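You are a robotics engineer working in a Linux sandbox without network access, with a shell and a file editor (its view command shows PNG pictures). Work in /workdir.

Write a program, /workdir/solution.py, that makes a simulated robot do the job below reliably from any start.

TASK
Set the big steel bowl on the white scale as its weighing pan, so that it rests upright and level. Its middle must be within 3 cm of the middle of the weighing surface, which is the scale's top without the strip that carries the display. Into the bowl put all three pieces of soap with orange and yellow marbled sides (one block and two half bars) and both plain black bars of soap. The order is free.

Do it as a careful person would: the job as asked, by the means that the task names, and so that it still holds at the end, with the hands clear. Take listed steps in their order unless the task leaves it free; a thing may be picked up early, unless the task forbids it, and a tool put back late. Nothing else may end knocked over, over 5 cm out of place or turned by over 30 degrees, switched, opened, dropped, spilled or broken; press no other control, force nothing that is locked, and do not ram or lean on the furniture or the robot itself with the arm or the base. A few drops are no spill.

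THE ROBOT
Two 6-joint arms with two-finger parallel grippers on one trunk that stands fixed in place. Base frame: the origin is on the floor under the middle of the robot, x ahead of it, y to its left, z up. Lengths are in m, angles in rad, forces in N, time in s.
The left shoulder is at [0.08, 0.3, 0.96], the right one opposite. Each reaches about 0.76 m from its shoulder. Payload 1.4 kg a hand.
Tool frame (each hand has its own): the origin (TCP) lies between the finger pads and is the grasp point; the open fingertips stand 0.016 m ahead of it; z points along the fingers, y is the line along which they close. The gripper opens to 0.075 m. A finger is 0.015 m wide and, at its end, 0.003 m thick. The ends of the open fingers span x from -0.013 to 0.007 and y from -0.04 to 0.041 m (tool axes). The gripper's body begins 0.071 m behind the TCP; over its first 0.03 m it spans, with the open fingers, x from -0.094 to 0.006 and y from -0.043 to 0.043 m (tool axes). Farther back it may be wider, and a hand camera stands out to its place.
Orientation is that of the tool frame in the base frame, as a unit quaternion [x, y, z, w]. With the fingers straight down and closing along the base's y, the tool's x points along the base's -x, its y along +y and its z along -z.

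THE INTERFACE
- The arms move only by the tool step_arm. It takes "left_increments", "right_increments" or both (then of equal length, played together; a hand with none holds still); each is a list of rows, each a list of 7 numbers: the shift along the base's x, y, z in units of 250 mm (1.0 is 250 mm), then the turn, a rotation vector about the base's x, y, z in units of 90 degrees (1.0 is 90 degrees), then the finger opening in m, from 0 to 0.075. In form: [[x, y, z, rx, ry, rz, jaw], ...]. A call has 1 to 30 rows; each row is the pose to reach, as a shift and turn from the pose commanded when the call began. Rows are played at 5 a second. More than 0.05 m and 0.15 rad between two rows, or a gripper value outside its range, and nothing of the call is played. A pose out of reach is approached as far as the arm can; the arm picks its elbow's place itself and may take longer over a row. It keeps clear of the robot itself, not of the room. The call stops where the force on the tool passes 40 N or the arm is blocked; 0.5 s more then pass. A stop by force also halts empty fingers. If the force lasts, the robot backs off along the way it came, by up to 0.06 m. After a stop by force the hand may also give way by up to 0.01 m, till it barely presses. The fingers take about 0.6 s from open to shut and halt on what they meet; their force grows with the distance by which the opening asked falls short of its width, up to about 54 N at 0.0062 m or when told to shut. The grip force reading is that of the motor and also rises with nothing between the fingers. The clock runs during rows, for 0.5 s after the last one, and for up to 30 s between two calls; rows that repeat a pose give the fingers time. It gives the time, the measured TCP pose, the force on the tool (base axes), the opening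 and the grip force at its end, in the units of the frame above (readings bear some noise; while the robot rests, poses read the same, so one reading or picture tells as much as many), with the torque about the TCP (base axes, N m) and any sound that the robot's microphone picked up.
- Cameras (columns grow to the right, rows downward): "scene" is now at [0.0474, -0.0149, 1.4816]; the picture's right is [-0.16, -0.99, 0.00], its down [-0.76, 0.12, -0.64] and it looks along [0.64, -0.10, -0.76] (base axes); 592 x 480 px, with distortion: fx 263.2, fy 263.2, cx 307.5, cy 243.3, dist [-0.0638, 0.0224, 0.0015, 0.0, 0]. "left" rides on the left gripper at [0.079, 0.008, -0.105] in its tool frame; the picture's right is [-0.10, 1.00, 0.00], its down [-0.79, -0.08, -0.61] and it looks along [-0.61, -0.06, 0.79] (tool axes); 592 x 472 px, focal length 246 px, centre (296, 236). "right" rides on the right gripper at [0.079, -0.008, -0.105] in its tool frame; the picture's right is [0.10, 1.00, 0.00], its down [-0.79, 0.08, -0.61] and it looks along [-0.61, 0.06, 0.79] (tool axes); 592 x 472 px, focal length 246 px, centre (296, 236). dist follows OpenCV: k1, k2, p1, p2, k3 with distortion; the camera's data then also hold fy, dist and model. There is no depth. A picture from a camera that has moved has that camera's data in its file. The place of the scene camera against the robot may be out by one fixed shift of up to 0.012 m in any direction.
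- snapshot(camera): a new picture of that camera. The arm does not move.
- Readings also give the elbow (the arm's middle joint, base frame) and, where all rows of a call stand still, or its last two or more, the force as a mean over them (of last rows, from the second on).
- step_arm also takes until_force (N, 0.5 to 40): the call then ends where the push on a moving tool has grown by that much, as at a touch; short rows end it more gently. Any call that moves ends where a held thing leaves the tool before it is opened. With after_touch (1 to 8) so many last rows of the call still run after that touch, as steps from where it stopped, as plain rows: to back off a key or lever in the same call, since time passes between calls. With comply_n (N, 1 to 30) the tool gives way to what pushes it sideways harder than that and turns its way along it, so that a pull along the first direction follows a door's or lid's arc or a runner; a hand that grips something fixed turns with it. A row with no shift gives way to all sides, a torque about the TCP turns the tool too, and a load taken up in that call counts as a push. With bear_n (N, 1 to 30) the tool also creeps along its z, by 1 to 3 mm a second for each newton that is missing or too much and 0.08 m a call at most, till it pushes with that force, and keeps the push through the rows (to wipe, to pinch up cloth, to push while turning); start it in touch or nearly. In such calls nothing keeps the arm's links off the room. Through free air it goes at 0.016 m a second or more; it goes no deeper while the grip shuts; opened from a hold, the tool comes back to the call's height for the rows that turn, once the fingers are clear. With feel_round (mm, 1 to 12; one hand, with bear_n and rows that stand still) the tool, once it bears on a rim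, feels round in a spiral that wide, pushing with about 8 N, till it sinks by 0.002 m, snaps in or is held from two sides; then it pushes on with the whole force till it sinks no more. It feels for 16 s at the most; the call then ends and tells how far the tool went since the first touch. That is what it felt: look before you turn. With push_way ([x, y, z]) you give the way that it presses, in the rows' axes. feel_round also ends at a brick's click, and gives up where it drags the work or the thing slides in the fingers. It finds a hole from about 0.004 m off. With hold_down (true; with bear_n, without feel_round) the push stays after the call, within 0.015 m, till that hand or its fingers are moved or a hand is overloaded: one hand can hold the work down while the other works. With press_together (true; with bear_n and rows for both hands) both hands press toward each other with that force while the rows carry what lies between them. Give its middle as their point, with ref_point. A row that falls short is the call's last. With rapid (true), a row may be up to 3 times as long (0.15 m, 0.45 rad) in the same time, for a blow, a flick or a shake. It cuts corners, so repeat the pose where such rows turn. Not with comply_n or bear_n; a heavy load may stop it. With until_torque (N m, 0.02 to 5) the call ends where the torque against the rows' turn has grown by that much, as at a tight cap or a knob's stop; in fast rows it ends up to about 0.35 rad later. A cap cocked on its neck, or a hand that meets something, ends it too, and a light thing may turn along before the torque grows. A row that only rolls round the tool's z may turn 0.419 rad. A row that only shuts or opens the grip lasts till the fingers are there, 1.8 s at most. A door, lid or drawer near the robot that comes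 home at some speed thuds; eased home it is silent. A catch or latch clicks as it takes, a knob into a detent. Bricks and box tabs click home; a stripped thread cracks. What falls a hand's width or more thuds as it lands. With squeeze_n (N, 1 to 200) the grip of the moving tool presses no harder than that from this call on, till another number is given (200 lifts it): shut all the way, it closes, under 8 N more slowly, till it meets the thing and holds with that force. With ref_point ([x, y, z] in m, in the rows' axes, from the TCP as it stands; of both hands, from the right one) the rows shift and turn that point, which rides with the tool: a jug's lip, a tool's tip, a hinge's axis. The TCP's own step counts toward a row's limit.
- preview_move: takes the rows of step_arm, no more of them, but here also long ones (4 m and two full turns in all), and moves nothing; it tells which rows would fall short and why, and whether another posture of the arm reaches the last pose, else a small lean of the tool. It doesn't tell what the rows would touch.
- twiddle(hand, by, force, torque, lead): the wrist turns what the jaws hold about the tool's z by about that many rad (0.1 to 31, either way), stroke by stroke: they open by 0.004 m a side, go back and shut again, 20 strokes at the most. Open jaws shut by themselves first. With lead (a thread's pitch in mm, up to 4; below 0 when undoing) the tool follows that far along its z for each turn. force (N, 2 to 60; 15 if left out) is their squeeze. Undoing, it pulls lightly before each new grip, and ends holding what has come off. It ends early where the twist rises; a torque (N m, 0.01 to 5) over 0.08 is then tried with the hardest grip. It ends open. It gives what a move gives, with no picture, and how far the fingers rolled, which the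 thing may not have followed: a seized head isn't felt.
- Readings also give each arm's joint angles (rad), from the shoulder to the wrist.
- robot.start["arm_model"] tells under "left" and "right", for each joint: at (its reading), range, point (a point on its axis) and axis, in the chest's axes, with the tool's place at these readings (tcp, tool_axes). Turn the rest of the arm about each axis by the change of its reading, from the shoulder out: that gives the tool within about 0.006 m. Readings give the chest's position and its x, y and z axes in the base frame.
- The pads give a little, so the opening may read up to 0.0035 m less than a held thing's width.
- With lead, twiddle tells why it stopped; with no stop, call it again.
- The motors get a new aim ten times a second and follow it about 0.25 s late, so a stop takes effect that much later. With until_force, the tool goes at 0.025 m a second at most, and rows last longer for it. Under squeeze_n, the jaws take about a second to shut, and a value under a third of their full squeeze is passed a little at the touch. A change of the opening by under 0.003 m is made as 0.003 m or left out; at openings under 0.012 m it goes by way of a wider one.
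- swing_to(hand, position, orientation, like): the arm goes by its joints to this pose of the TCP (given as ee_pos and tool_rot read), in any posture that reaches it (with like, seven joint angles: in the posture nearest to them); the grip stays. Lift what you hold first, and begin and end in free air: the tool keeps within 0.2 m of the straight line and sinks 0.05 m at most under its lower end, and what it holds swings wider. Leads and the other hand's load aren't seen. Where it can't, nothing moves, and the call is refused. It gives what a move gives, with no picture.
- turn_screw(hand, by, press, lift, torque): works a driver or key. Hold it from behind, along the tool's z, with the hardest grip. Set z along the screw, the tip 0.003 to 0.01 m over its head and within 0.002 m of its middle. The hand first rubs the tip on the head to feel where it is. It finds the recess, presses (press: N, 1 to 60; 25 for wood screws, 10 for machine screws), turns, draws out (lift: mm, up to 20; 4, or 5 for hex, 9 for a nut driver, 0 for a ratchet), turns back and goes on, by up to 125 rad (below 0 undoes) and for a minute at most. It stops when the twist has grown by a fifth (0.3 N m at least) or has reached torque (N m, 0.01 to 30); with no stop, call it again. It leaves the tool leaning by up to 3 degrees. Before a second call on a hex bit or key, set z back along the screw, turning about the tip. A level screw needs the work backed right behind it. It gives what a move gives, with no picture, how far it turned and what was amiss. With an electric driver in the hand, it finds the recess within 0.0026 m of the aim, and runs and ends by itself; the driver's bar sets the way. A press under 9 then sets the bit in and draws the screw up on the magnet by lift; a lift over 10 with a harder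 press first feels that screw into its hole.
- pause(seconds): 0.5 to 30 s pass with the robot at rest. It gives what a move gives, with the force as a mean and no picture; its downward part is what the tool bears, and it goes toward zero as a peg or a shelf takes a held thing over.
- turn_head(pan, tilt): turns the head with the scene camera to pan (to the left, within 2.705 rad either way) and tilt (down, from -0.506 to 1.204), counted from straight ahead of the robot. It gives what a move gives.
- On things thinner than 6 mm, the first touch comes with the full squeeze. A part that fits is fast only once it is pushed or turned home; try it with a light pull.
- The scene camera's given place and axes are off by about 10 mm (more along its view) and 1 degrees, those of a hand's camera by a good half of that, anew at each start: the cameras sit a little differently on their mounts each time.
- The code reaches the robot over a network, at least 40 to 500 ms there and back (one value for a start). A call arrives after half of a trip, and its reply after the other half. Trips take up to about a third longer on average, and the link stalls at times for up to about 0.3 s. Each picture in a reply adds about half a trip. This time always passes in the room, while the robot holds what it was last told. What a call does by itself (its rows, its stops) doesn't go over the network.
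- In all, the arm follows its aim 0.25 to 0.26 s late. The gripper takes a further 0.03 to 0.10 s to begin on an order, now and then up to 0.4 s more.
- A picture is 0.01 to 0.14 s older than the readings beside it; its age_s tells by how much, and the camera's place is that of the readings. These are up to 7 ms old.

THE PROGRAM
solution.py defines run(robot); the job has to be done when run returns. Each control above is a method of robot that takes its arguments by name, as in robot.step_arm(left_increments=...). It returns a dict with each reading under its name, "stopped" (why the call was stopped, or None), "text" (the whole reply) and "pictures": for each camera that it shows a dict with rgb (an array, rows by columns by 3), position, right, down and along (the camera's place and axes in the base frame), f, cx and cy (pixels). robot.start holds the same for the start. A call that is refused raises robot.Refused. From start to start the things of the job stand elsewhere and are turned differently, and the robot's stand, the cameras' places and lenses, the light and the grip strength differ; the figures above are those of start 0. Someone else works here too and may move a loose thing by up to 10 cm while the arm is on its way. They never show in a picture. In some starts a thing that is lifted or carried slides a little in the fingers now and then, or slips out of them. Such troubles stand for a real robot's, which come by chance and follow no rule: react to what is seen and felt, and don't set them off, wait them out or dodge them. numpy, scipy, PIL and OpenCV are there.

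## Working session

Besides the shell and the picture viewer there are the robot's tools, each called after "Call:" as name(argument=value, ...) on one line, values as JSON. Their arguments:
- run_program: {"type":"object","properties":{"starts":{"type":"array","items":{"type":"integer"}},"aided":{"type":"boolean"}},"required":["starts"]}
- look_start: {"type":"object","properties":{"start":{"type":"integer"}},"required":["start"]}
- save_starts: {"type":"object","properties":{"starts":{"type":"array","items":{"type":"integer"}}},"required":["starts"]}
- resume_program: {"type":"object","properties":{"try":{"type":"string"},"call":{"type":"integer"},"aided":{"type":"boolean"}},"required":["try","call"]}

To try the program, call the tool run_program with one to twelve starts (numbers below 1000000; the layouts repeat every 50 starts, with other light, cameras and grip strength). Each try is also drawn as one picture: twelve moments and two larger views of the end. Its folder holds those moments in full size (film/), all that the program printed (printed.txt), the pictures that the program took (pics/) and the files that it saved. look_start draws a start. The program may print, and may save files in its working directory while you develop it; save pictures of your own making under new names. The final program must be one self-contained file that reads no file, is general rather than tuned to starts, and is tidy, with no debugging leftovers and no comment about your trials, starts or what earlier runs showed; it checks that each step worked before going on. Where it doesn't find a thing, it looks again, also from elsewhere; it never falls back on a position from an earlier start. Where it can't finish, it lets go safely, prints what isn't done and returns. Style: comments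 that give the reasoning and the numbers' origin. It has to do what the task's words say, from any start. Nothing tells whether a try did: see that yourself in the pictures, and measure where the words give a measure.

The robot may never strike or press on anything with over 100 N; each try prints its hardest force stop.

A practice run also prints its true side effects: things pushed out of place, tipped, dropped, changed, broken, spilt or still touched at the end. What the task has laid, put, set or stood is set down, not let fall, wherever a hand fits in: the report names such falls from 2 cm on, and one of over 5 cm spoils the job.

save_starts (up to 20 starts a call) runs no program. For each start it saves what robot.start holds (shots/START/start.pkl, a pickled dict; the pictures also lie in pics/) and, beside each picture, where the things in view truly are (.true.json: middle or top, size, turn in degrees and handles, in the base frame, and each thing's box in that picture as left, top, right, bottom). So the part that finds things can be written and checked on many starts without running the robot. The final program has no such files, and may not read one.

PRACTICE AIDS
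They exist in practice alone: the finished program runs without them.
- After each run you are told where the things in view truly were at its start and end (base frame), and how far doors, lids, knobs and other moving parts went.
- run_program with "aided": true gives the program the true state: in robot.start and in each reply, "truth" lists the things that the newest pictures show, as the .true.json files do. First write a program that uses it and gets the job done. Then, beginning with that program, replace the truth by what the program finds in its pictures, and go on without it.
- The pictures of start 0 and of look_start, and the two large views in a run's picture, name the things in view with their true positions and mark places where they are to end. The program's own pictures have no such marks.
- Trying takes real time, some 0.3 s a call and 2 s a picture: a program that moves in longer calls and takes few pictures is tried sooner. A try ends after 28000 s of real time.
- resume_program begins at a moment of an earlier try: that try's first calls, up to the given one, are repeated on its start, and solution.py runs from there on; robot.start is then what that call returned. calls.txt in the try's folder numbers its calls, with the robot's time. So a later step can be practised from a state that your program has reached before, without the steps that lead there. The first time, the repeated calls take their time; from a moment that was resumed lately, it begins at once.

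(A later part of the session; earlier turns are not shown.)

```bash
cd /workdir && cat src/p3.py
```

```text
# ----------------------------------------------------------------------------- kinematics

# Link lengths and joint ranges, as the robot's arm model gives them.
UPPER_ARM, FOREARM, ELBOW_KINK, WRIST_LINK = 0.264, np.hypot(0.245, 0.06), np.arctan2(0.06, 0.245), 0.074
SHOULDER_OUT = 0.02
WRIST_TO_TCP = np.array([0.044, 0.0, 0.1663])
WRIST_RANGE = np.array([1.535, 1.535, 2.059])                  # pitch, yaw and roll, either way
POINTING_AHEAD = np.array([[0.0, 0.0, 1.0], [0.0, 1.0, 0.0], [-1.0, 0.0, 0.0]])


def shoulder(side):
    return np.array([0.06, 0.3 * side, 0.96])


def joints_for(side, position, axes):
    """The six joint angles for a pose, and the length by which the arm could still stretch."""
    x, z = axes[..., 0], axes[..., 2]
    wrist = position - axes @ WRIST_TO_TCP - shoulder(side)
    swing = np.arctan2(wrist[..., 1], wrist[..., 0])
    c, s = np.cos(swing), np.sin(swing)
    pitch = np.arctan2(-z[..., 2], z[..., 0] * c + z[..., 1] * s)
    yaw = np.arcsin(np.clip(z[..., 1] * c - z[..., 0] * s, -1, 1))
    out = np.hypot(wrist[..., 0], wrist[..., 1]) - SHOULDER_OUT - WRIST_LINK * np.cos(pitch)
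    up = wrist[..., 2] + WRIST_LINK * np.sin(pitch)
    span = np.hypot(out, up)
    bend = np.arccos(np.clip((span ** 2 - UPPER_ARM ** 2 - FOREARM ** 2) / (2 * UPPER_ARM * FOREARM), -1, 1))
    lift = np.arctan2(out, up) - np.arctan2(FOREARM * np.sin(bend), UPPER_ARM + FOREARM * np.cos(bend))
    unrolled = -vector(np.sin(pitch) * c, np.sin(pitch) * s, np.cos(pitch))
    roll = np.arctan2((np.cross(unrolled, x) * z).sum(-1), (unrolled * x).sum(-1))
    flex = pitch - (lift + bend + ELBOW_KINK - np.pi / 2)
    return np.stack([swing, lift, bend, flex, yaw, roll], -1), UPPER_ARM + FOREARM - span


def pose_for(side, joints):
    swing, lift, bend, flex, yaw, roll = np.moveaxis(joints, -1, 0)
    pitch = lift + bend + ELBOW_KINK + flex - np.pi / 2
    out = SHOULDER_OUT + UPPER_ARM * np.sin(lift) + FOREARM * np.sin(lift + bend) + WRIST_LINK * np.cos(pitch)
    up = UPPER_ARM * np.cos(lift) + FOREARM * np.cos(lift + bend) - WRIST_LINK * np.sin(pitch)
    axes = about(2, swing) @ about(1, pitch) @ about(2, yaw) @ POINTING_AHEAD @ about(2, roll)
    return shoulder(side) + vector(out * np.cos(swing), out * np.sin(swing), up) + axes @ WRIST_TO_TCP, axes


def joint_slack(joints):
    """What is left of the tightest joint's range, at 0.1 m per rad so that it compares with lengths."""
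    return 0.1 * np.minimum((WRIST_RANGE - abs(joints[..., 3:])).min(-1), 2.6 - joints[..., 2])


def hand_shape(opening):
    """The hand as spheres in the tool frame: centres and radii. The first FINGER_SPHERES are fingers."""
    spheres = []
    for way in (1, -1):
        for t in (0, 0.1, 0.2, 0.32, 0.45, 0.6, 0.8, 1):        # from the tip of the wedge to its base
            radius = 0.0015 + 0.009 * t ** 1.5
            front, back = 0.006 - 0.002 * t - radius, -0.003 - 0.087 * t + radius
            spheres += [(x, way * (opening / 2 + radius), 0.015 - 0.076 * t, radius)
                        for x in (front, (front + back) / 2, back)]
    spheres += [(x, y, -0.086, 0.017) for x in (-0.079, -0.044, -0.009) for y in (-0.03, -0.01, 0.01, 0.03)]
    spheres += [(-0.044, 0, z, 0.035) for z in (-0.12, -0.145, -0.17)]                     # wrist
    spheres += [(x, 0, -0.123 + 0.12 * x, 0.007) for x in np.arange(-0.005, 0.07, 0.01)]   # camera stalk
    spheres += [(0.085, 0, -0.113, 0.021)]                                                 # camera
    spheres = np.array(spheres)
    return spheres[:, :3], spheres[:, 3]


FINGER_SPHERES = 48
# The finger's outline as its own camera sees it: x, distance outside the pad's face, z.
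FINGER_OUTLINE = np.array([[-41, 0, -38], [-7.3, 0, 12], [8, 0.8, 14.5], [8.3, 7.2, -17.3], [6.5, 19.4, -41]]) / 1000


# ------------------------------------------------------------------------------------ arms

class Arm:
    """One arm. It is told true poses and allows for how far its readings were seen to be off."""

    def __init__(self, robot, name):
        self.robot, self.name, self.side = robot, name, 1 if name == 'left' else -1
        self.note(robot.start)
        self.aim = self.reading                                # the pose last commanded
        self.opening = OPEN                                    # the opening last commanded
        self.load = np.zeros((0, 3))                           # points of what it holds, tool frame
        self.held_width = 0.0
        self.trail = []                                        # the commands since it last took hold
        self.forget()
        picture, (position, axes) = robot.start['pictures'][name], self.reading
        self.camera_at = (picture['position'] - position) @ axes
        self.camera_axes = axes.T @ np.array([picture[way] for way in ('right', 'down', 'along')]).T
        self.calibrate_camera(picture)

    def forget(self):
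        self.shift, self.twist = np.zeros(3), np.eye(3)        # from the pose read to the true one
        self.looks = 0

    def note(self, reply):
        self.reading = (np.array(reply[self.name + '_ee_pos']),
                        Rotation.from_quat(reply[self.name + '_tool_rot']).as_matrix())
        self.width = reply[self.name + '_gripper_width']

    @property
    def pose(self):
        return self.reading[0] + self.shift, self.twist @ self.reading[1]

    @property
    def holding(self):
        return len(self.load) > 0

    def as_read(self, position, axes):
        return position - self.shift, self.twist.T @ axes

    def slack(self, position, axes):
        """How far within the arm's reach a pose lies."""
        joints, spare = joints_for(self.side, *self.as_read(position, axes))
        return np.minimum(spare, joint_slack(joints))

    def within_reach(self, position, axes):
        """The nearest command (as read) that the joints allow: the robot ends a call at any other."""
        joints, spare = joints_for(self.side, position, axes)
        if spare < 0.003:
            outward = position - axes @ WRIST_TO_TCP - shoulder(self.side) + WRIST_LINK * UP
            joints, _ = joints_for(self.side, position - outward / length(outward) * (0.003 - spare), axes)
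        joints[3:] = np.clip(joints[3:], 0.01 - WRIST_RANGE, WRIST_RANGE - 0.01)
        return pose_for(self.side, joints)

    def eased(self, position, axes):
        """A pose to look from. High and far out, the wrist can't point the fingers as steeply down."""
        sideways = np.cross(position - shoulder(self.side), UP)
        choices = rotation(np.linspace(0, 0.5, 26)[:, None] * sideways / length(sideways)) @ axes
        return position, choices[np.minimum(self.slack(position, choices), 0.008).argmax()]

    def play(self, poses, pace=0.03, hold=0):
        """Command poses (as read) in turn, at most pace per row; hold adds rows at the last one."""
        path = [self.aim]
        for position, axes in (self.within_reach(*pose) for pose in poses):
            start, start_axes = path[-1]
            turn = turn_between(start_axes, axes)
            count = int(np.ceil(max(length(position - start) / pace, length(turn) / (4 * pace), 0.01)))
            path += [(start + (position - start) * k / count, rotation(turn * k / count) @ start_axes)
                     for k in range(1, count + 1)]
        path = path[1:] + path[-1:] * hold
        while path:
            part, path = path[:30], path[30:]
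            rows = [[*(position - self.aim[0]) / 0.25, *turn_between(self.aim[1], axes) / (np.pi / 2), self.opening]
                    for position, axes in part]
            reply = self.robot.step_arm(**{self.name + '_increments': rows})
            self.note(reply)
            # After a stop or a row out of reach the robot counts on from where the hand is.
            short = 'out of reach' in reply['text']
            self.aim = self.reading if reply['stopped'] or short else part[-1]
            if self.holding and self.width < self.held_width / 2:
                self.load = self.load[:0]
                raise Setback('the load slipped out of the fingers')
            if reply['stopped']:
                raise Setback('the arm was stopped: %s' % reply['stopped'])
            done = 1 + np.argmin([length(pose[0] - self.aim[0]) for pose in part]) if short else len(part)
            self.trail += part[:done]
            if short and part[done:] + path:
                return self.play(part[done:] + path, pace)

    def set_opening(self, opening, ease=0.0):
        """Move the fingers; ease shifts the command meanwhile, so that the arm stops pressing."""
        self.opening = float(np.clip(opening, 0, OPEN))
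        self.play([(self.aim[0] + ease, self.aim[1])], hold=4)

    def move(self, position, axes, pace=0.015, tolerance=0.002):
        """Go straight to a pose and work off the sag and the friction, which are up to 2 cm."""
        goal, goal_axes = self.as_read(position, axes)
        for attempt in range(5):
            miss, turn = goal - self.reading[0], turn_between(self.reading[1], goal_axes)
            if attempt and length(miss) < tolerance * (1 + attempt / 4) and length(turn) < 0.025:
                break
            gain = 0.8 if attempt else 1.0
            # The arm is a spring of about 0.3 N per mm: these bounds keep a blocked hand near 10 N.
            lead = np.clip(self.aim[0] + gain * miss - goal, -0.022, (0.025, 0.022, 0.06))
            lead_turn = np.clip(turn_between(goal_axes, rotation(gain * turn) @ self.aim[1]), -0.12, 0.12)
            self.play([(goal + lead, rotation(lead_turn) @ goal_axes)], pace)

    def approach(self, position, axes):
        """Move in between things, and go no farther if the hand doesn't get there."""
        self.move(position, axes, 0.01)
        if length(position - self.pose[0]) > 0.007:
            raise Setback("something is in the hand's way")

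    def feel(self, way, distance, press=0.009):
        """Step along a way till the hand falls behind its command by press; gives by how much it has.

        The force readings drown in the joints' friction, but a light touch holds the soft arm back.
        A free hand keeps its lag to within 4 mm, once the first step has taken up the friction.
        """
        start, lags = self.reading[0], []
        while (self.reading[0] - start) @ way < distance and len(lags) < distance / 0.005 + 5:
            self.play([(self.aim[0] + 0.005 * way, self.aim[1])])
            lags.append((self.aim[0] - self.reading[0]) @ way)
            behind = lags[-1] - np.median(lags[:4])
            if behind > press:
                break
        return max(behind, 0)

    def take(self, points, width):
        """Shut the fingers on a thing, given by its points, and check its width between them."""
        opening = self.opening
        self.set_opening(0)
        found = self.width
        if abs(found - width) > 0.011:
            self.set_opening(opening)
            raise Setback('the fingers shut to %.0f mm instead of %.0f mm' % (1000 * found, 1000 * width))
        position, axes = self.pose
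        self.load, self.held_width, self.trail = (points - position) @ axes, found, [self.aim]

    def let_go(self, ease=0.0):
        """Open by 9 mm a side: enough to free the load, and little to push its neighbours with."""
        self.load = self.load[:0]
        self.set_opening(self.held_width + 0.018, ease)

    def back_out(self):
        """Return the load along the way it came, and rise between straight up and the fingers' line."""
        if self.holding:
            self.play(self.trail[::-1], 0.02)
            self.let_go()
        way = UP - self.aim[1][:, 2]
        self.play([(self.aim[0] + way / way[2] * np.clip(1.1 - self.aim[0][2], 0, 0.11), self.aim[1])], 0.015)

    def travel(self, position, axes, room):
        """Go to a pose in an arc that keeps the hand and its load clear of the room's things."""
        first, last = (joints_for(self.side, *pose)[0] for pose in (self.reading, self.as_read(position, axes)))
        centres, radii = hand_shape(max(self.width, self.opening))
        coarse = np.r_[0:FINGER_SPHERES:4, 2:FINGER_SPHERES:7, FINGER_SPHERES:len(radii):2, -1]
        load = self.load[::max(1, len(self.load) // 30)]
        centres, radii = np.vstack([centres[coarse], load]), np.r_[radii[coarse], np.zeros(len(load))]
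        t = (1 - np.cos(np.linspace(0, np.pi, 20)[1:])) / 2     # closer together near both ends
        bows = np.sin(np.pi * np.outer(t, (1, 2, 3)))

        def arcs(trials):
            return first + np.outer(t, last - first) + bows @ trials.reshape(-1, 3, 6)

        def cost(trials):
            joints = arcs(trials)
            at, turned = pose_for(self.side, joints)
            points = placed(centres, at + self.shift, self.twist @ turned)
            gaps = (np.minimum(room.gap(points), room.stock_gap(points)) - radii).min(-1)
            # 35 mm covers the sag and the corners that the lagging arm cuts.
            return (300 * np.square(short_of(0.035, gaps)).sum(1) + 30 * short_of(0.006, joint_slack(joints)).sum(1)
                    + 3 * short_of(min(0.3, first[2], last[2]), joints[..., 2]).sum(1)
                    + length(np.diff(at, axis=1)).sum(1) + 0.15 * np.square(trials).sum(1))

        raised = np.zeros(18)
        raised[1] = -0.25 * min(1, 8 * length(position - self.pose[0]))
        best, _ = minimise(cost, raised, np.repeat([0.14, 0.07, 0.04], 6), 12, 150)
        path = list(zip(*pose_for(self.side, arcs(best)[0])))
        self.play([(at + 0.006 * UP, turned) for at, turned in path])       # the arm hangs about 6 mm low

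    def look(self):
        """A view from the hand's camera, with the hand itself and its load masked."""
        picture = self.robot.snapshot(camera=self.name)['pictures'][self.name]
        position, axes = self.pose
        view = View(picture, position + axes @ self.camera_at, axes @ self.camera_axes)
        centres, radii = hand_shape(self.width)
        lumps = centres[:, None] + radii[:, None, None] * NORMALS
        half = FINGER_SPHERES // 2
        for part in (lumps[:half], lumps[half:FINGER_SPHERES], self.load):
            if len(part):
                view.hide(placed(part.reshape(-1, 3), position, axes), 4)
        view.hide(placed(CORNERS * (0.1, 0.12, 0.04) + (-0.04, 0, -0.076), position, axes), 4)
        return view

    def calibrate_camera(self, picture):
        """Find where the camera really sits, from the open fingers in a picture: it may be 8 mm off."""
        view = View(picture, self.camera_at, self.camera_axes)
        t = np.linspace(0, len(FINGER_OUTLINE) - 1, 41)
        line = np.array([np.interp(t, range(len(FINGER_OUTLINE)), part) for part in FINGER_OUTLINE.T]).T
        fingers = np.array([(line + (0, OPEN / 2, 0)) * (1, way, 1) for way in (1, -1)])
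        ends = fingers[:, :-1].reshape(-1, 3), fingers[:, 1:].reshape(-1, 3)
        best = np.zeros(3)
        for blur, spread in ((3, 0.005), (0, 0.0015)):
            best, lowest = minimise(lambda some: -view.along(*(end - some[:, None] for end in ends), blur)[0].mean(1),
                                    best, [spread] * 3, 8, 400)
        if -lowest > 0.3:                                      # the fingers score 0.4 to 0.65
            self.camera_at = self.camera_at + best

    def locate(self, pivot, score):
        """Fit a thing that is expected at pivot to the hand's view, in all six degrees of freedom.

        score(centres, turns, blur) rates poses of the thing. Gives the score and the motion
        (shift, turn about pivot) from where the thing was expected to where it shows.
        """
        doubt = np.array([0.012, 0.012, 0.008, 0.04, 0.04, 0.12]) * (1 if self.looks else 1.6)

        def cost(blur):
            return lambda some: (0.008 * np.square(some / doubt).sum(1)
                                 - score(pivot + some[:, :3], rotation(some[:, 3:]), blur))

        coarse = [minimise(cost(4), np.zeros(6), doubt * scale, 7, 500)[0] for scale in (0.5, 1, 1.5, 2)]
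        middle = [minimise(cost(2), start, doubt * 0.35, 9, 250)[0] for start in coarse]
        best, _ = min((minimise(cost(0), start, doubt * 0.15, 10, 200) for start in middle), key=lambda fit: fit[1])
        best, lowest = minimise(cost(0), best, doubt * 0.1, 16, 250)
        return -lowest, best[:3], rotation(best[3:])

    def learn(self, pivot, shift, turn):
        """The thing at pivot showed moved by this much, so the hand is off by the opposite."""
        position, axes = self.pose
        self.shift = pivot + turn.T @ (position - pivot - shift) - self.reading[0]
        self.twist = turn.T @ self.twist
        self.looks += 1
        if length(self.shift) > 0.06 or length(turn_between(np.eye(3), self.twist)) > 0.2:
            self.forget()
            raise Setback("the hand's view does not agree with its readings")
```

```bash
cd /workdir && cat src/p4.py
```

```text
# -------------------------------------------------------------------------------- planning

class Room:
    """What is known of the bench: its front edge, the scale, the bowl and the soap."""

    def __init__(self, front, scale, bowl, pieces=(), pile=()):
        self.front, self.scale, self.bowl = front, scale, bowl
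        self.pieces, self.pile = list(pieces), list(pile)      # on the bench, and in the bowl

    @property
    def pan(self):
        """The middle of the weighing surface."""
        return self.scale.centre + self.scale.axes @ (-DISPLAY_STRIP / 2, 0, SCALE[2] / 2)

    def put_bowl(self, bowl):
        """The bowl is here now, and the pile has come with it."""
        for piece in self.pile:
            piece.centre += bowl.foot - self.bowl.foot
        self.bowl = bowl

    def without(self, *pieces):
        return Room(self.front, self.scale, self.bowl, [p for p in self.pieces if p not in pieces], self.pile)

    def level_at(self, places):
        """The height of what a thing would stand on at these places."""
        over_scale = self.scale.gap(vector(places[..., 0], places[..., 1], self.scale.centre[2])) < 0
        return np.where(over_scale, self.scale.top, BENCH)

    def gap(self, points):
        gaps = points[..., 2] - BENCH
        for thing in [self.scale, self.bowl] + self.pieces + self.pile:
            if thing is not None:
                gaps = np.minimum(gaps, thing.gap(points))
        return gaps

    def stock_gap(self, points):
        """Distance from where other soap may stand: anywhere behind the strip, but not in the bowl."""
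        gaps = np.maximum(self.front + STOCK_FROM - points[..., 0], points[..., 2] - BENCH - STOCK_HEIGHT)
        if self.bowl is not None:
            gaps = np.maximum(gaps, 0.17 - length((points - self.bowl.foot)[..., :2]))
        return gaps


class Reach:
    """Where the hand takes or leaves a thing of some width, and the straight way back from there."""

    def __init__(self, position, axes, back, width, cost=0.0):
        self.position, self.axes, self.back, self.width, self.cost = position, axes, back, width, cost

    def pose(self, away=0.0, up=0.0):
        return self.position + away * self.back + up * UP, self.axes

    def turn(self, pivot, angle):
        turn = about(2, angle)
        self.position = pivot + turn @ (self.position - pivot)
        self.axes, self.back = turn @ self.axes, turn @ self.back


def opening_for(width):
    return min(OPEN, width + 0.028)


NEAR, STAND_OFF = 0.033, 0.06        # the fingertips are just clear of a piece, and well clear of it


def plan_grip(arm, room, piece, quarter, lean):
    """A grip with the fingers heading along one of the piece's four level directions.

    lean is the tilt wished for. Leaning forward, the hand takes the near end and can lay the
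    piece down flat; leaning back, it takes the far end and the piece hangs deep into the bowl.
    """
    heading = piece.yaw + quarter * np.pi / 2
    run, width = piece.size[quarter % 2], piece.size[1 - quarter % 2]
    ahead = about(2, heading)[:, 0]
    centres, radii = hand_shape(opening_for(width))
    finger = np.arange(len(radii)) < FINGER_SPHERES
    under = [other for other in room.pieces if other.gap(piece.centre - UP * (piece.size[2] / 2 + 0.005)) < 0]
    others, skin = room.without(piece, *under), piece.skin()[::3]
    in_strip = room.stock_gap(skin).min() > 0.003
    wish = np.array([lean, 0, 0, -np.sign(lean) * max(0, run / 2 - 0.019),
                     max(0, piece.size[2] / 2 - 0.014), lean * 0.6])

    def unpack(trials):
        tilt, bank, skew, along, height, slope = trials.T
        return (piece.centre + along[:, None] * ahead + height[:, None] * UP, hand_axes(heading + skew, tilt, bank),
                hand_axes(heading + skew, slope, bank) @ -UP)

    def cost(trials):
        position, axes, back = unpack(trials)
        total = abs(trials - wish) @ (0.02, 0.05, 0.04, 0.6, 0.4, 0.005)
        # The fingertips must reach far enough down the piece, but not to what it lies on.
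        tips = placed(hand_shape(width)[0][:FINGER_SPHERES], position, axes)[..., 2].reshape(len(trials), 2, -1).min(2)
        total += 4 * short_of(piece.bottom + 0.007, tips.min(1)) + 4 * short_of(tips.max(1), piece.top - 0.014)
        total += 4 * short_of(abs(trials[:, 3]), run / 2 - 0.014) + short_of(abs(trials[:, 1:3]), 0.27).sum(1)
        total += short_of(abs(trials[:, 5]), 0.7)
        for away in (0, NEAR, STAND_OFF):
            at = position + away * back
            points = placed(centres, at, axes)
            margin = np.where(finger & (points[..., 2] < piece.top), 0.003, 0.016)
            total += 6 * short_of(0.01, arm.slack(at, axes))
            total += 4 * short_of(margin + radii, others.gap(points)).max(1)
            total += 4 * short_of(0.016, others.bowl.gap(points) - radii).max(1)
            total += 3 * short_of(0.006 + radii, piece.gap(points)).max(1)
            for other in under:
                total += 2 * short_of(0.01 + radii, other.gap(points))[:, ~finger].max(1)
            # The hand keeps out of where stock may stand. Round a piece that lies there, it can only try to.
            weight = np.maximum(2 * ramp(piece.gap(points), 0.075, 0.1), 1.5 if in_strip else 0.2)
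            total += (weight * short_of(margin + 0.004 + radii, room.stock_gap(points))).max(1)
            if away:
                total += 3 * short_of(0.006, others.gap(skin + away * back[:, None] + 0.004 * UP).min(1))
        return total

    best, lowest = minimise(cost, wish, [0.3, 0.08, 0.14, 0.008, 0.004, 0.3], 14, 120)
    return Reach(*(part[0] for part in unpack(best[None])), width, lowest)


FEEL_FROM = 0.045        # the hand feels its way over this length, as the pile is known only roughly


def plan_lay(arm, room, load, width):
    """The pose that brings the middle of a held piece lowest in the bowl.

    Whatever height is left at the release the piece may still slide or topple down. The bowl is
    at the end of the arm's reach, so the hand comes in tilted, its camera outside the rim.
    """
    bowl, middle = room.bowl, load.mean(0)
    centres, radii = hand_shape(width + 0.014)
    lengthwise = np.linalg.svd(load - middle, full_matrices=False)[2][0]
    bearing = np.arctan2(*(bowl.foot - shoulder(arm.side))[1::-1])

    def unpack(trials):
        heading, tilt, roll, slope = trials.T[:4]
        return (bowl.foot + trials[:, 4:] @ about(2, bearing).T, hand_axes(bearing + heading, tilt) @ about(2, roll),
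                hand_axes(bearing + heading, slope) @ -UP)

    def clearance(points):
        return np.min([bowl.above_floor(points)] + [other.gap(points) for other in room.pile], 0)

    def cost(trials):
        position, axes, back = unpack(trials)
        piece = placed(load, position, axes)
        height = (position + axes @ middle - bowl.foot)[:, 2]
        upright = abs(axes @ lengthwise)[:, 2]
        # Rolled far, one finger would be under the piece; nearly upright, the piece would stay standing.
        total = height + 0.012 * abs(trials[:, 2]) + 0.3 * short_of(upright, 0.8) + 0.01 * upright
        touch = clearance(piece).min(1)
        total += 6 * short_of(0, touch) + 0.4 * abs(touch)
        # Pressed on its steep wall, the bowl tips at about 2 N.
        total += 2 * short_of(length((piece - bowl.foot)[..., :2]).max(1), 0.095) + short_of(abs(trials[:, 3]), 0.7)
        for away in (0, FEEL_FROM / 2, FEEL_FROM, 0.085, 0.13):
            at = position + away * back
            points = placed(centres, at, axes)
            total += (6 if away < 0.05 else 1) * short_of(0.008, arm.slack(at, axes))
            total += 4 * short_of(0.008 + radii, bowl.gap(points)).max(1)
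            if away < FEEL_FROM:
                total += 2 * short_of(radii, room.without(*room.pieces).gap(points)).max(1)
            if away:
                moved = piece + away * back[:, None]
                total += 3 * short_of(min(away / 2, 0.016), bowl.gap(moved).min(1))
                for other in room.pile:
                    total += 3 * short_of(min(away / 4, 0.015), other.gap(moved).min(1))
        if room.pile:                                          # which may be lower than it is thought
            total += short_of(0.003 + radii, bowl.gap(placed(centres, position - 0.015 * back, axes))).max(1)
        return total

    starts = [[0, 0.8, roll, 0.3, -0.035, across, 0.08] for roll, across in
              ((0, 0), (0, 0.04), (0, -0.04), (1.5, 0), (-1.5, 0))]
    spread = [0.25, 0.15, 0.3, 0.2, 0.02, 0.015, 0.015]
    best, _ = min((minimise(cost, start, spread, 7, 100) for start in starts), key=lambda fit: fit[1])
    best, lowest = minimise(cost, best, np.multiply(spread, 0.4), 12, 120)
    return Reach(*(part[0] for part in unpack(best[None])), width, lowest)


def room_below(room, lay, load):
    """How far the hand may feel on beyond a planned lay before it, or the piece, meets the bowl."""
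    centres, radii = hand_shape(lay.width)
    depths = np.arange(0.008, 0.04, 0.002)
    at = lay.position - depths[:, None] * lay.back
    free = ((room.bowl.gap(placed(centres, at, lay.axes)) - radii).min(1) > 0) & \
           (room.bowl.above_floor(placed(load, at, lay.axes)).min(1) > -0.014)
    return depths[max(0, np.cumprod(free).sum() - 1)]


def plan_transfer(arm, room, piece):
    """Of all ways to grip a piece, the one that is safest to take and lets it down lowest."""
    grips = [plan_grip(arm, room, piece, quarter, lean) for quarter in range(4) for lean in (0.7, -0.25, -0.7)
             if piece.size[1 - quarter % 2] < OPEN - 0.012]
    best = min(grip.cost for grip in grips)
    grips = sorted((grip for grip in grips if grip.cost < best + 0.03), key=lambda grip: grip.cost)[:4]
    for grip in grips:
        grip.cost += plan_lay(arm, room, (piece.skin() - grip.position) @ grip.axes, grip.width).cost
    return min(grips, key=lambda grip: grip.cost)


def resting_guess(kind, points, room):
    """Where a piece that is let go with these surface points will lie: down flat from its low end."""
    middle = points.mean(0)
    lengthwise = np.linalg.svd(points - middle, full_matrices=False)[2][0]
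    lengthwise *= np.sign(lengthwise[2])
    long, wide, _ = SOAP[kind]
    level = lengthwise * (1, 1, 0) / (length(lengthwise[:2]) + 1e-9)
    centre = middle + (level - lengthwise) * long / 2 * (1, 1, 0)
    under = [centre[2] - room.bowl.above_floor(centre)]
    under += [other.top for other in room.pile if other.gap(vector(*centre[:2], other.centre[2])) < 0]
    tall = min(wide, 0.04) if kind != 'black bar' else SOAP[kind][2]
    centre[2] = min(middle[2], max(under) + tall / 2 + 0.005)
    return Box(kind, centre, np.arctan2(level[1], level[0]), (long + 0.01, wide + 0.006, tall))


def rim_grip(foot, bearing, tilt):
    """A grip over the bowl's lip at a bearing from its middle; the way back runs up the wall."""
    wall = about(2, bearing) @ about(1, 0.22)                  # the wall leans out by about 13 degrees
    axes = wall @ hand_axes(np.pi / 2, tilt)
    rim = foot + about(2, bearing) @ (0.122, 0, RIM_HEIGHT)
    return Reach(rim - 0.026 * wall[..., 2], axes, wall[..., 2], width=0.014)


def plan_carry(arm, bowl, goal):
    """Bearings of the grip where the bowl is taken and set down, and the hand's tilt."""
    def cost(trials):
        total = abs(trials - (-1.75, -1.75, 0.72)) @ (0.01, 0.01, 0.06)
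        for foot, bearing in ((bowl.foot, trials[:, 0]), (goal, trials[:, 1])):
            for away in (0, 0.08):
                total += 3 * short_of(0.025, arm.slack(*rim_grip(foot, bearing, trials[:, 2]).pose(away)))
        return total
    return minimise(cost, [-1.75, -1.75, 0.72], [0.3, 0.3, 0.1], 8)[0]
```

```bash
cd /workdir && cat src/p5.py; cat mk.sh; cat dev/harness.py; cat tools/dbg.sh; cat /tmp/ed.py
```

```text
# ------------------------------------------------------------------------------------- job

HEAD_POSES = ((0, 0.9), (0.3, 0.8), (-0.3, 0.8), (0, 1.1))     # pan and tilt


class Job:
    def __init__(self, robot):
        self.robot = robot
        self.arms = self.left, self.right = Arm(robot, 'left'), Arm(robot, 'right')
        self.room = Room(None, None, None)
        self.camera_shift = None                               # the head camera's error along its view
        self.setbacks = 0                                      # since the last step that worked
        self.attempts = dict.fromkeys(WANTED, 0)               # at each kind, since one went into the bowl

    @property
    def missing(self):
        """How many pieces of each kind are not in the bowl yet."""
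        counts = {kind: WANTED[kind] - sum(piece.kind == kind for piece in self.room.pile) for kind in WANTED}
        return {kind: count for kind, count in counts.items() if count}

    @staticmethod
    def parking(arm):
        """Beside the bench's work area and out of the head camera's view."""
        return vector(0.25, 0.5 * arm.side, 1.1), hand_axes(0.7 * arm.side, 0.6)

    def raise_arms(self):
        """The hands begin low before the bench, so they rise before they go sideways."""
        for arm in self.arms:
            x, y, _ = arm.reading[0]
            arm.play([(vector(x - 0.04, y, 1.02), hand_axes(0, 0.3)), (vector(x - 0.03, y, 1.12), hand_axes(0, 0.7)),
                      self.parking(arm)])

    def park(self):
        for arm in self.arms:
            if length(arm.pose[0] - self.parking(arm)[0]) > 0.07:
                if self.setbacks:
                    arm.back_out()
                arm.travel(*self.parking(arm), self.room)

    # ---------------------------------------------------------------------------- looking

    def judged(self, view):
        view.judge_colours(bench_grid(self.room.front + 0.02, 0.06, 0.02))
        return view

    def head_view(self, pan, tilt):
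        self.robot.turn_head(pan=pan, tilt=tilt)
        view = View(self.robot.snapshot(camera='scene')['pictures']['scene'])
        if self.camera_shift is not None:
            view.position = view.position + self.camera_shift
        return view

    def find_station(self, view):
        """Find the bench's edge, the scale and the bowl. Tells whether all of them show."""
        room = self.room
        room.front = room.front or find_front(view)
        if room.front is None:
            return False
        self.judged(view)
        room.scale = room.scale or find_scale(view, room.front)
        bowl = room.scale and find_bowl(view, room)
        if not bowl:
            return False
        if self.camera_shift is None:
            self.camera_shift = range_error(view, room.scale, bowl)
            view.position = view.position + self.camera_shift
            room.front, room.scale = find_front(view), refine_scale(view, room.scale)[0]
            bowl = refine_bowl(view, bowl.foot, 0.008)[0]
        elif length(bowl.foot - room.pan) > 0.15 and refine_scale(view, room.scale)[1] < 0.5:
            room.scale = None                                  # it is uncovered, but not in its place
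            return False
        room.put_bowl(bowl)
        return True

    def survey(self):
        """Look over the bench with the hands out of the way, turning the head till everything shows."""
        self.park()
        sightings = []
        for pan, tilt in HEAD_POSES:
            view = self.head_view(pan, tilt)
            if sightings or self.find_station(view):
                self.judged(view).hide(self.room.bowl.skin(), 2)
                sightings.append(find_pieces(view, self.room, self.missing))
                if len(sightings[-1]) == sum(self.missing.values()):
                    break
        if not sightings:
            raise Setback('the scale and the bowl are not in sight')
        self.room.pieces = max(sightings, key=len)

    def scout(self):
        """Look along the bench with the hands' cameras for soap that is hidden from the head."""
        room = self.room
        for arm, stations in ((self.left, (0.55, 0.3, 0.1)), (self.right, (-0.5, -0.3, -0.1))):
            for y in stations:
                arm.travel(vector(room.front - 0.02, y, 1.1), hand_axes(0, 0.45), room)
                view = self.judged(arm.look())
                view.hide(room.bowl.skin(), 8)
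                room.pieces = room.pieces or find_pieces(view, room, self.missing)
            self.park()
            if room.pieces:
                return
        raise Setback('no more of the soap is in sight')

    def check_place(self, name, fits, shift, arm):
        """A thing that shows well away from its place may have been moved. Only when the head camera
        has seen it there once more is the difference taken for the hand's own error."""
        if not fits or length(shift) > (0.055 if self.setbacks or arm.holding else 0.027):
            raise Setback('the %s is not where it was seen' % name)

    def sight_bowl(self, arm):
        """Set the arm's error from the bowl's rim. Gives how far off the hand was."""
        view, centre = arm.look(), self.room.bowl.foot + UP * RIM_HEIGHT
        score, shift, turn = arm.locate(centre, lambda centres, turns, blur: rim_score(view, centres, turns, blur))
        self.check_place('bowl', score > 0.3, shift, arm)
        before = arm.pose[0]
        arm.learn(centre, shift, rotation(np.cross(UP, turn[:, 2])))       # a circle shows no yaw
        return length(arm.pose[0] - before)

    def sight_piece(self, arm, piece, first=False):
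        """Set the arm's error and the piece's yaw from a close view. Gives the angle it has turned by."""
        view = self.judged(arm.look())
        # From afar an upright piece looks square, so it may stand a quarter turn from how it seemed.
        quarters = (0, 1) if first and piece.size[2] == piece.size.max() else (0,)
        fits = []
        for yaw in piece.yaw + np.pi / 2 * np.array(quarters):
            fits.append((*arm.locate(piece.centre, lambda centres, turns, blur: box_score(
                view, colour_of(piece.kind), centres, turns @ about(2, yaw), piece.size, blur)), yaw))
        score, shift, turn, yaw = max(fits, key=lambda fit: fit[0])
        self.check_place(piece.kind, score > 0.5, shift, arm)
        tilt = rotation(np.cross(UP, turn[:, 2]))
        turned = yaw + turn_between(tilt, turn)[2] - piece.yaw
        piece.yaw += turned
        arm.learn(piece.centre, shift, tilt)
        return turned

    # --------------------------------------------------------------------------- the bowl

    def bowl_goal(self):
        """The pan's middle. If that is at the end of the left arm's reach, up to 14 mm nearer."""
        far = length((self.room.pan - shoulder(1))[:2])
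        return self.room.pan - (np.clip(0.3 * (far - 0.62), 0, 0.014), 0, 0)

    def bowl_is_set(self):
        """Within 23 mm of the middle: 3 cm are allowed, and the pictures may be 5 mm out."""
        return length(self.room.bowl.foot - self.room.pan) < 0.023

    def set_bowl(self):
        arm, room = self.right, self.room
        take, put, tilt = plan_carry(arm, room.bowl, self.bowl_goal())
        grip = rim_grip(room.bowl.foot, take, tilt)
        arm.set_opening(OPEN)
        arm.travel(*grip.pose(0.08), room)
        for _ in range(3):
            arm.move(*grip.pose(0.08))
            if self.sight_bowl(arm) < 0.005:
                break
        arm.approach(*grip.pose(0.04))
        arm.approach(*grip.pose())
        arm.take(room.bowl.skin(), grip.width)
        arm.move(*grip.pose(up=room.pan[2] - room.bowl.foot[2] + 0.03), 0.01, 0.005)
        grip = rim_grip(self.bowl_goal(), put, tilt)
        for tries_left in (2, 1, 0):
            arm.move(*grip.pose(up=0.025), 0.015, 0.003)
            # The bowl's weight alone is worth 11 mm of lag. Relieved of it, the arm springs forward.
            arm.feel(-UP, 0.045, 0.012)
            arm.move(*grip.pose(up=arm.pose[0][2] - grip.position[2]), 0.008)
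            # Now that its height is known, the head camera can tell where the bowl is.
            room.put_bowl(Bowl(self.bowl_goal()))
            self.find_station(self.head_view(*HEAD_POSES[0]))
            miss = (self.bowl_goal() - room.bowl.foot) * (1, 1, 0)
            if length(miss) < 0.006 or not tries_left:
                break
            arm.move(*grip.pose(up=0.025), 0.015, 0.01)
            grip.position += miss
        arm.let_go()
        arm.play([(arm.aim[0] + 0.09 * grip.back, arm.aim[1])], 0.015)

    # --------------------------------------------------------------------------- the soap

    def next_piece(self):
        """The top piece of the first kind that is wanted: the block, which would fall farthest
        if it toppled, needs the empty bowl, and the flat black bars lie best on top.
        A kind that has failed twice waits, as another piece may be in its way."""
        if not self.room.pieces:
            self.scout()
        return min(self.room.pieces,
                   key=lambda piece: (self.attempts[piece.kind] // 2, list(WANTED).index(piece.kind), -piece.top))

    def pick(self, arm, piece, grip):
        room = self.room
        arm.set_opening(OPEN)
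        # The first look is from 4 cm higher, as the hand may still be 3 cm from where it is thought.
        arm.travel(*arm.eased(*grip.pose(STAND_OFF, 0.04)), room)
        turned = self.sight_piece(arm, piece, first=True)
        grip.turn(piece.centre, turned)
        if abs(turned) > 0.1:
            grip = plan_transfer(arm, room, piece)
            arm.travel(*arm.eased(*grip.pose(STAND_OFF, 0.04)), room)
            grip.turn(piece.centre, self.sight_piece(arm, piece))
        arm.move(*grip.pose(STAND_OFF), tolerance=0.004)
        grip.turn(piece.centre, self.sight_piece(arm, piece))
        arm.opening = opening_for(grip.width)
        for _ in range(3):
            arm.approach(*grip.pose(NEAR))
            grip.turn(piece.centre, self.sight_piece(arm, piece))
            if abs((grip.pose(NEAR)[0] - arm.pose[0]) @ grip.axes[:, 1]) < 0.004:
                break
        arm.approach(*grip.pose(NEAR / 2))
        arm.approach(*grip.pose())
        arm.take(piece.skin(), grip.width)
        self.room = room.without(piece)
        arm.move(*grip.pose(STAND_OFF, 0.006), 0.01, 0.006)

    def lay(self, arm, kind):
        room = self.room
        lay = plan_lay(arm, room, arm.load, arm.held_width)
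        lowest = placed(arm.load, *lay.pose())[:, 2].min()
        above = arm.eased(*lay.pose((room.bowl.foot[2] + RIM_HEIGHT + 0.02 - lowest) / lay.back[2]))
        arm.travel(*above, room)
        for _ in range(2):
            arm.move(*above, tolerance=0.004)
            if self.sight_bowl(arm) < 0.006:
                break
        # The last part of the way in is played straight on, so that no joint reverses before the feeling.
        arm.move(*lay.pose(FEEL_FROM + 0.015))
        arm.play([(arm.aim[0] - 0.015 * lay.back, arm.aim[1])], 0.01)
        pressed = arm.feel(-lay.back, (arm.pose[0] - lay.position) @ lay.back + room_below(room, lay, arm.load))
        room.pile.append(resting_guess(kind, placed(arm.load, *arm.pose), room))
        arm.let_go(pressed * lay.back)
        arm.move(*lay.pose(FEEL_FROM), 0.01, 0.02)
        arm.move(*above, 0.015, 0.02)

    def transfer(self):
        piece = self.next_piece()
        self.attempts[piece.kind] += 1
        arms = [self.left] if piece.centre[1] > self.room.bowl.foot[1] + 0.1 else self.arms
        grip, arm = min(((plan_transfer(arm, self.room, piece), arm) for arm in arms), key=lambda way: way[0].cost)
        self.pick(arm, piece, grip)
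        self.lay(arm, piece.kind)
        self.attempts[piece.kind] = 0

    def undone(self):
        """What is left to do, in words."""
        left = ['%d of the %s pieces not known to be in the bowl' % (count, kind) for kind, count in self.missing.items()]
        return left if self.room.bowl and self.bowl_is_set() else ['the bowl not in the middle of the scale'] + left

    def step(self):
        """Look, and do the next thing. Tells whether there was nothing left to do."""
        self.survey()
        if not self.bowl_is_set():
            self.set_bowl()
        elif self.missing:
            self.transfer()
        else:
            return True
        self.setbacks = 0
        return False


def run(robot):
    job = Job(robot)
    job.raise_arms()
    for _ in range(30):                                        # seven rounds do it if nothing goes wrong
        try:
            if job.step():
                print('The bowl stands on the scale with all five pieces of soap in it.')
                return
        except (Setback, robot.Refused) as setback:
            print('Looking again, because %s.' % setback)
            job.setbacks += 1
            if job.setbacks > 6:
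                break
    try:
        job.park()
    except (Setback, robot.Refused) as setback:
        print('The hands could not be parked, because %s.' % setback)
    print('Not done: %s.' % '; '.join(job.undone()))
#!/bin/bash
cd /workdir; if [ "$1" = final ]; then cat src/p[1-5].py > solution.py; else cat src/p[1-5].py dev/harness.py > solution.py; fi; python -c "import ast;ast.parse(open('solution.py').read())" && wc -l solution.py


# ---- development harness (not part of the final program)
import pickle, time as _time, traceback as _tb
np.set_printoptions(precision=3, suppress=True, linewidth=200)
LOG = []; ST = dict(calls=0, truth=None, t=0)
def P(*a):
    print('[%d|%.0f]' % (ST['calls'], ST['t']), *a, file=DBG); DBG.flush()
DBG = open('debug.txt', 'w')
def mm(v): return np.round(np.array(v) * 1000).astype(int)
def dg(v): return np.round(np.degrees(v), 1)
class Spy:
    def __init__(s, r): s.r = r; s.start = r.start; s.Refused = r.Refused; ST['truth'] = r.start.get('truth')
    def __getattr__(s, name):
        def call(**k):
            a = getattr(s.r, name)(**k); ST['calls'] += 1; ST['t'] = a.get('time', ST['t'])
            if name == 'snapshot':
                ST['truth'] = a.get('truth'); ST['pic'] = list(a['pictures'].values())[0]
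            extra = [l for l in a['text'].split('\n') if name != 'snapshot' and l.strip() and not any(k in l for k in ('ee_pos','tool_rot','ft_force','wrist_torque','gripper_width','grasp_force','joint angles','elbow','chest','head pan','joints allow','time:','mean force'))]
            if extra or a.get('stopped'): P('   !!', a.get('stopped'), [l.split('can: ')[-1] for l in extra])
            return a
        return call
def tru(*names):
    return [(o['name'][:14], mm(o.get('centre', o.get('top'))).tolist(), o.get('yaw'), o.get('tilt')) for o in ST['truth'] or [] if any(n in o['name'] for n in names)]
def wrap(owner, name, before=None, after=None):
    f = getattr(owner, name) if owner else globals()[name]
    def g(*a, **k):
        c = before(*a, **k) if before else None
        r = f(*a, **k)
        if after: after(r, c, *a, **k)
        return r
    if owner: setattr(owner, name, g)
    else: globals()[name] = g
def pose_txt(p, R):
    z = R[:, 2]; return 'p%s head %.0f tilt %.0f bank %.0f' % (mm(p), np.degrees(np.arctan2(-R[1, 0] + z[1], -R[0, 0] + z[0])), np.degrees(np.arccos(-z[2])), np.degrees(np.arcsin(R[2, 1])))
import copy
def _survey(r, c, j):
    R = j.room
    P('SURVEY', *(['pan', mm(R.pan), 'yaw', dg(R.scale.yaw), 'front', mm(R.front - R.pan[0])] if ST['calls'] < 10 else []), 'bowl', mm(R.bowl.foot - R.pan), ' '.join('%s%s%d/%d' % (p.kind[-8:].strip()[:4], mm(p.centre - R.pan * (1, 1, 0)).tolist(), int(np.degrees(p.yaw) % 180), int(p.size[2] * 1000)) for p in R.pieces).replace(', ', ','))
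    if ST['truth'] and (ST['calls'] < 10 or j.setbacks or not j.missing or not R.pile): P('   truth', ' '.join('%s%s%s' % (o[0][:3] + o[0][-1], o[1], (int(o[2]), o[3])) for o in tru('bowl', 'pan', 'marbled', 'tar')).replace(', ', ','))
    LOG.append(dict(what='survey', pic=ST['pic'], truth=ST['truth'], room=copy.deepcopy(R), shift=j.camera_shift, call=ST['calls']))
wrap(Job, 'survey', after=_survey)
def _st(r, c, j, view):
    if j.right.holding or not r:
        P('   station', r, j.room.bowl and j.room.scale and mm(j.room.bowl.foot - j.room.pan), 'goal', j.room.scale and mm(j.bowl_goal() - j.room.pan), tru('bowl')); LOG.append(dict(what='survey', label='held' if r else 'lost', pic=ST['pic'], truth=ST['truth'], room=copy.deepcopy(j.room), shift=j.camera_shift, call=ST['calls']))
wrap(Job, 'find_station', after=_st)
def _look(v, c, arm, *a):
    ST['look'] = dict(pic=ST['pic'], truth=ST['truth'], position=v.position, axes=v.axes, seen=np.packbits(v.seen > 0), pose=arm.pose, reading=arm.reading, looks=arm.looks, call=ST['calls'], fits=[], load=arm.load, width=arm.width)
wrap(Arm, 'look', after=_look)
def _loc(r, c, arm, pivot, score):
    ST['look']['fits'].append((pivot, *r))
wrap(Arm, 'locate', after=_loc)
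def _pre(j, arm, piece=None): return copy.deepcopy((j.room, piece))
def _sight(name):
    f = getattr(Job, name)
    def g(j, arm, *a, **k):
        c = copy.deepcopy((j.room, a[0] if a else None))
        try: return f(j, arm, *a, **k)
        finally: P('  ', name[6:], ' '.join('%.2f%s%s' % (x[1], mm(x[2]), np.round(dg(Rotation.from_matrix(x[3]).as_rotvec())).astype(int)) for x in ST['look']['fits']), 'err', mm(arm.shift), dg(Rotation.from_matrix(arm.twist).as_rotvec())[:2]); LOG.append(dict(ST['look'], what=name, room=c[0], piece=c[1], arm=arm.name))
    setattr(Job, name, g)
_sight('sight_bowl'); _sight('sight_piece')
wrap(None, 'plan_transfer', after=lambda g, c, arm, room, piece, *a: P('GRIP', piece.kind, 'rel', mm(g.position - piece.centre), pose_txt(g.position, g.axes), 'w', mm(g.width), 'back', g.back, 'cost %.3f' % g.cost))
wrap(Job, 'lay', before=lambda *a: ST.update(lay=1), after=lambda *a: ST.update(lay=0))
def _lay(l, c, arm, room, load, *a):
    if len(arm.load): P('LAY', pose_txt(l.position - room.bowl.foot, l.axes), 'mid', mm(l.position + l.axes @ load.mean(0) - room.bowl.foot), 'back', l.back, 'cost %.3f' % l.cost); ST['layplan'] = l
wrap(None, 'plan_lay', after=_lay)
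wrap(None, 'plan_carry', after=lambda r, c, *a: P('CARRY', dg(r)))
def _move(r, c, arm, p, R, *a, **k):
    MOVES.append(([length(p - arm.shift - q) for q in ST.pop('mv')], length(p - c), arm.holding, a[:1] == (0.01,) and len(a) == 1))
    if length(p - arm.pose[0]) > 0.005: P('   move miss', mm(p - arm.pose[0]), 'lead', mm(arm.aim[0] - arm.reading[0]), 'slack', mm(arm.slack(p, R)))
MOVES = []; PLAYS = []
wrap(Arm, 'move', before=lambda arm, *a, **k: (ST.update(mv=[]), arm.pose[0])[1], after=_move)
def _play(r, c, arm, *a, **k):
    if 'trace' in ST: ST['trace'].append((arm.reading[0], arm.aim[0]))
    PLAYS.append((arm.side, joints_for(arm.side, *arm.aim)[0], joints_for(arm.side, *arm.reading)[0], arm.holding, 'trace' in ST, ST['calls'], arm.aim[0] - arm.reading[0]))
    if 'mv' in ST: ST['mv'].append(arm.reading[0])
wrap(Arm, 'play', after=_play)
def _feel(r, c, arm, way, *a, **k):
    T, C = np.array(ST.pop('trace')).transpose(1, 0, 2); lag = (C - T) @ way; l = ST.get('layplan')
    P('   feel', mm(r), 'lags', ' '.join(map(str, mm(lag[1:] - lag[0]))), 'side', mm((T[-1] - T[0]) - way * ((T[-1] - T[0]) @ way)), *(['above plan', mm((arm.pose[0] - l.position) @ l.back), 'range', mm(a[0] - FEEL_FROM)] if ST.get('lay') else []))
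wrap(Arm, 'feel', before=lambda arm, *a, **k: ST.update(trace=[(arm.reading[0], arm.aim[0])]), after=_feel)
def peek(arm, label):
    if PEEK:
        arm.robot.snapshot(camera=arm.name); LOG.append(dict(what='peek', label=label, pic=ST['pic'], truth=ST['truth'], pose=arm.pose, call=ST['calls'], load=arm.load, camera=(arm.camera_at, arm.camera_axes), width=arm.width))
        if ST['truth']:
            near = sorted(tru('marbled', 'tar') if arm.name == 'left' else tru('bowl'), key=lambda o: length(np.array(o[1]) / 1000 - arm.pose[0]))[:1]
            bowl = tru('bowl'); rel = np.array(bowl[0][1]) - (0, 0, 62) if bowl and label != 'took' and arm.name == 'left' else 0
            mid = arm.pose[0] + arm.pose[1] @ arm.load.mean(0) if arm.holding else None
            P('   peek', label, *[(o[0][:3], (np.array(o[1]) - rel).tolist(), *o[2:]) for o in near], *(['believed', mm(mid - ST['job'].room.bowl.foot), 'bowl', bowl[0][1:]] if label == 'release' and bowl and arm.name == 'left' else []))
wrap(Arm, 'take', after=lambda r, c, arm, *a: (P('   took', mm(arm.width)), peek(arm, 'took')))
wrap(Arm, 'let_go', before=lambda arm, *a: peek(arm, 'release'), after=lambda r, c, arm, *a: peek(arm, 'released'))
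_step = Job.step
def step(j):
    ST['job'] = j
    try: return _step(j)
    except Exception as e:
        P('SETBACK', e, [f.name for f in _tb.extract_tb(e.__traceback__) if f.name not in ('g', 'step')], [mm(a.pose[0]).tolist() for a in j.arms]); ST.pop('trace', 0); ST['lay'] = 0; raise
Job.step = step
_run = run
def run(robot):
    global PEEK
    PEEK = bool(robot.start.get('truth')); t0 = _time.process_time()
    try: _run(Spy(robot))
    finally:
        P('END cpu %.0f' % (_time.process_time() - t0))
        for e in LOG:
            for k in ('room', 'piece'):
                if e.get(k) is not None: e[k] = flat(e[k])
        pickle.dump(LOG, open('log.pkl', 'wb')); pickle.dump((MOVES, PLAYS), open('moves.pkl', 'wb'))
def flat(o):
    if isinstance(o, (Room, Box, Bowl)): return {'_c': type(o).__name__, **{k: flat(v) for k, v in o.__dict__.items()}}
    return [flat(x) for x in o] if isinstance(o, list) else o
#!/bin/bash
# usage: dbg.sh RUNGLOB [regex]
for d in /workdir/runs/$1; do echo "== ${d##*/}"; grep -E "${2:-.}" $d/debug.txt | sed -E 's/\|[0-9]+\]/]/; s/ +/ /g; s/\[ /[/g; s/, /,/g' | cut -c1-${3:-200}; done
def sub(f,a,b):
    f='/workdir/'+f;s=open(f).read();assert s.count(a)==1,(f,a,s.count(a));open(f,'w').write(s.replace(a,b))
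def between(f,a,b,new):
    f='/workdir/'+f;s=open(f).read();assert s.count(a)==1,(f,a,s.count(a));i=s.index(a);j=s.index(b,i) if b else len(s);open(f,'w').write(s[:i]+new+s[j:])
```

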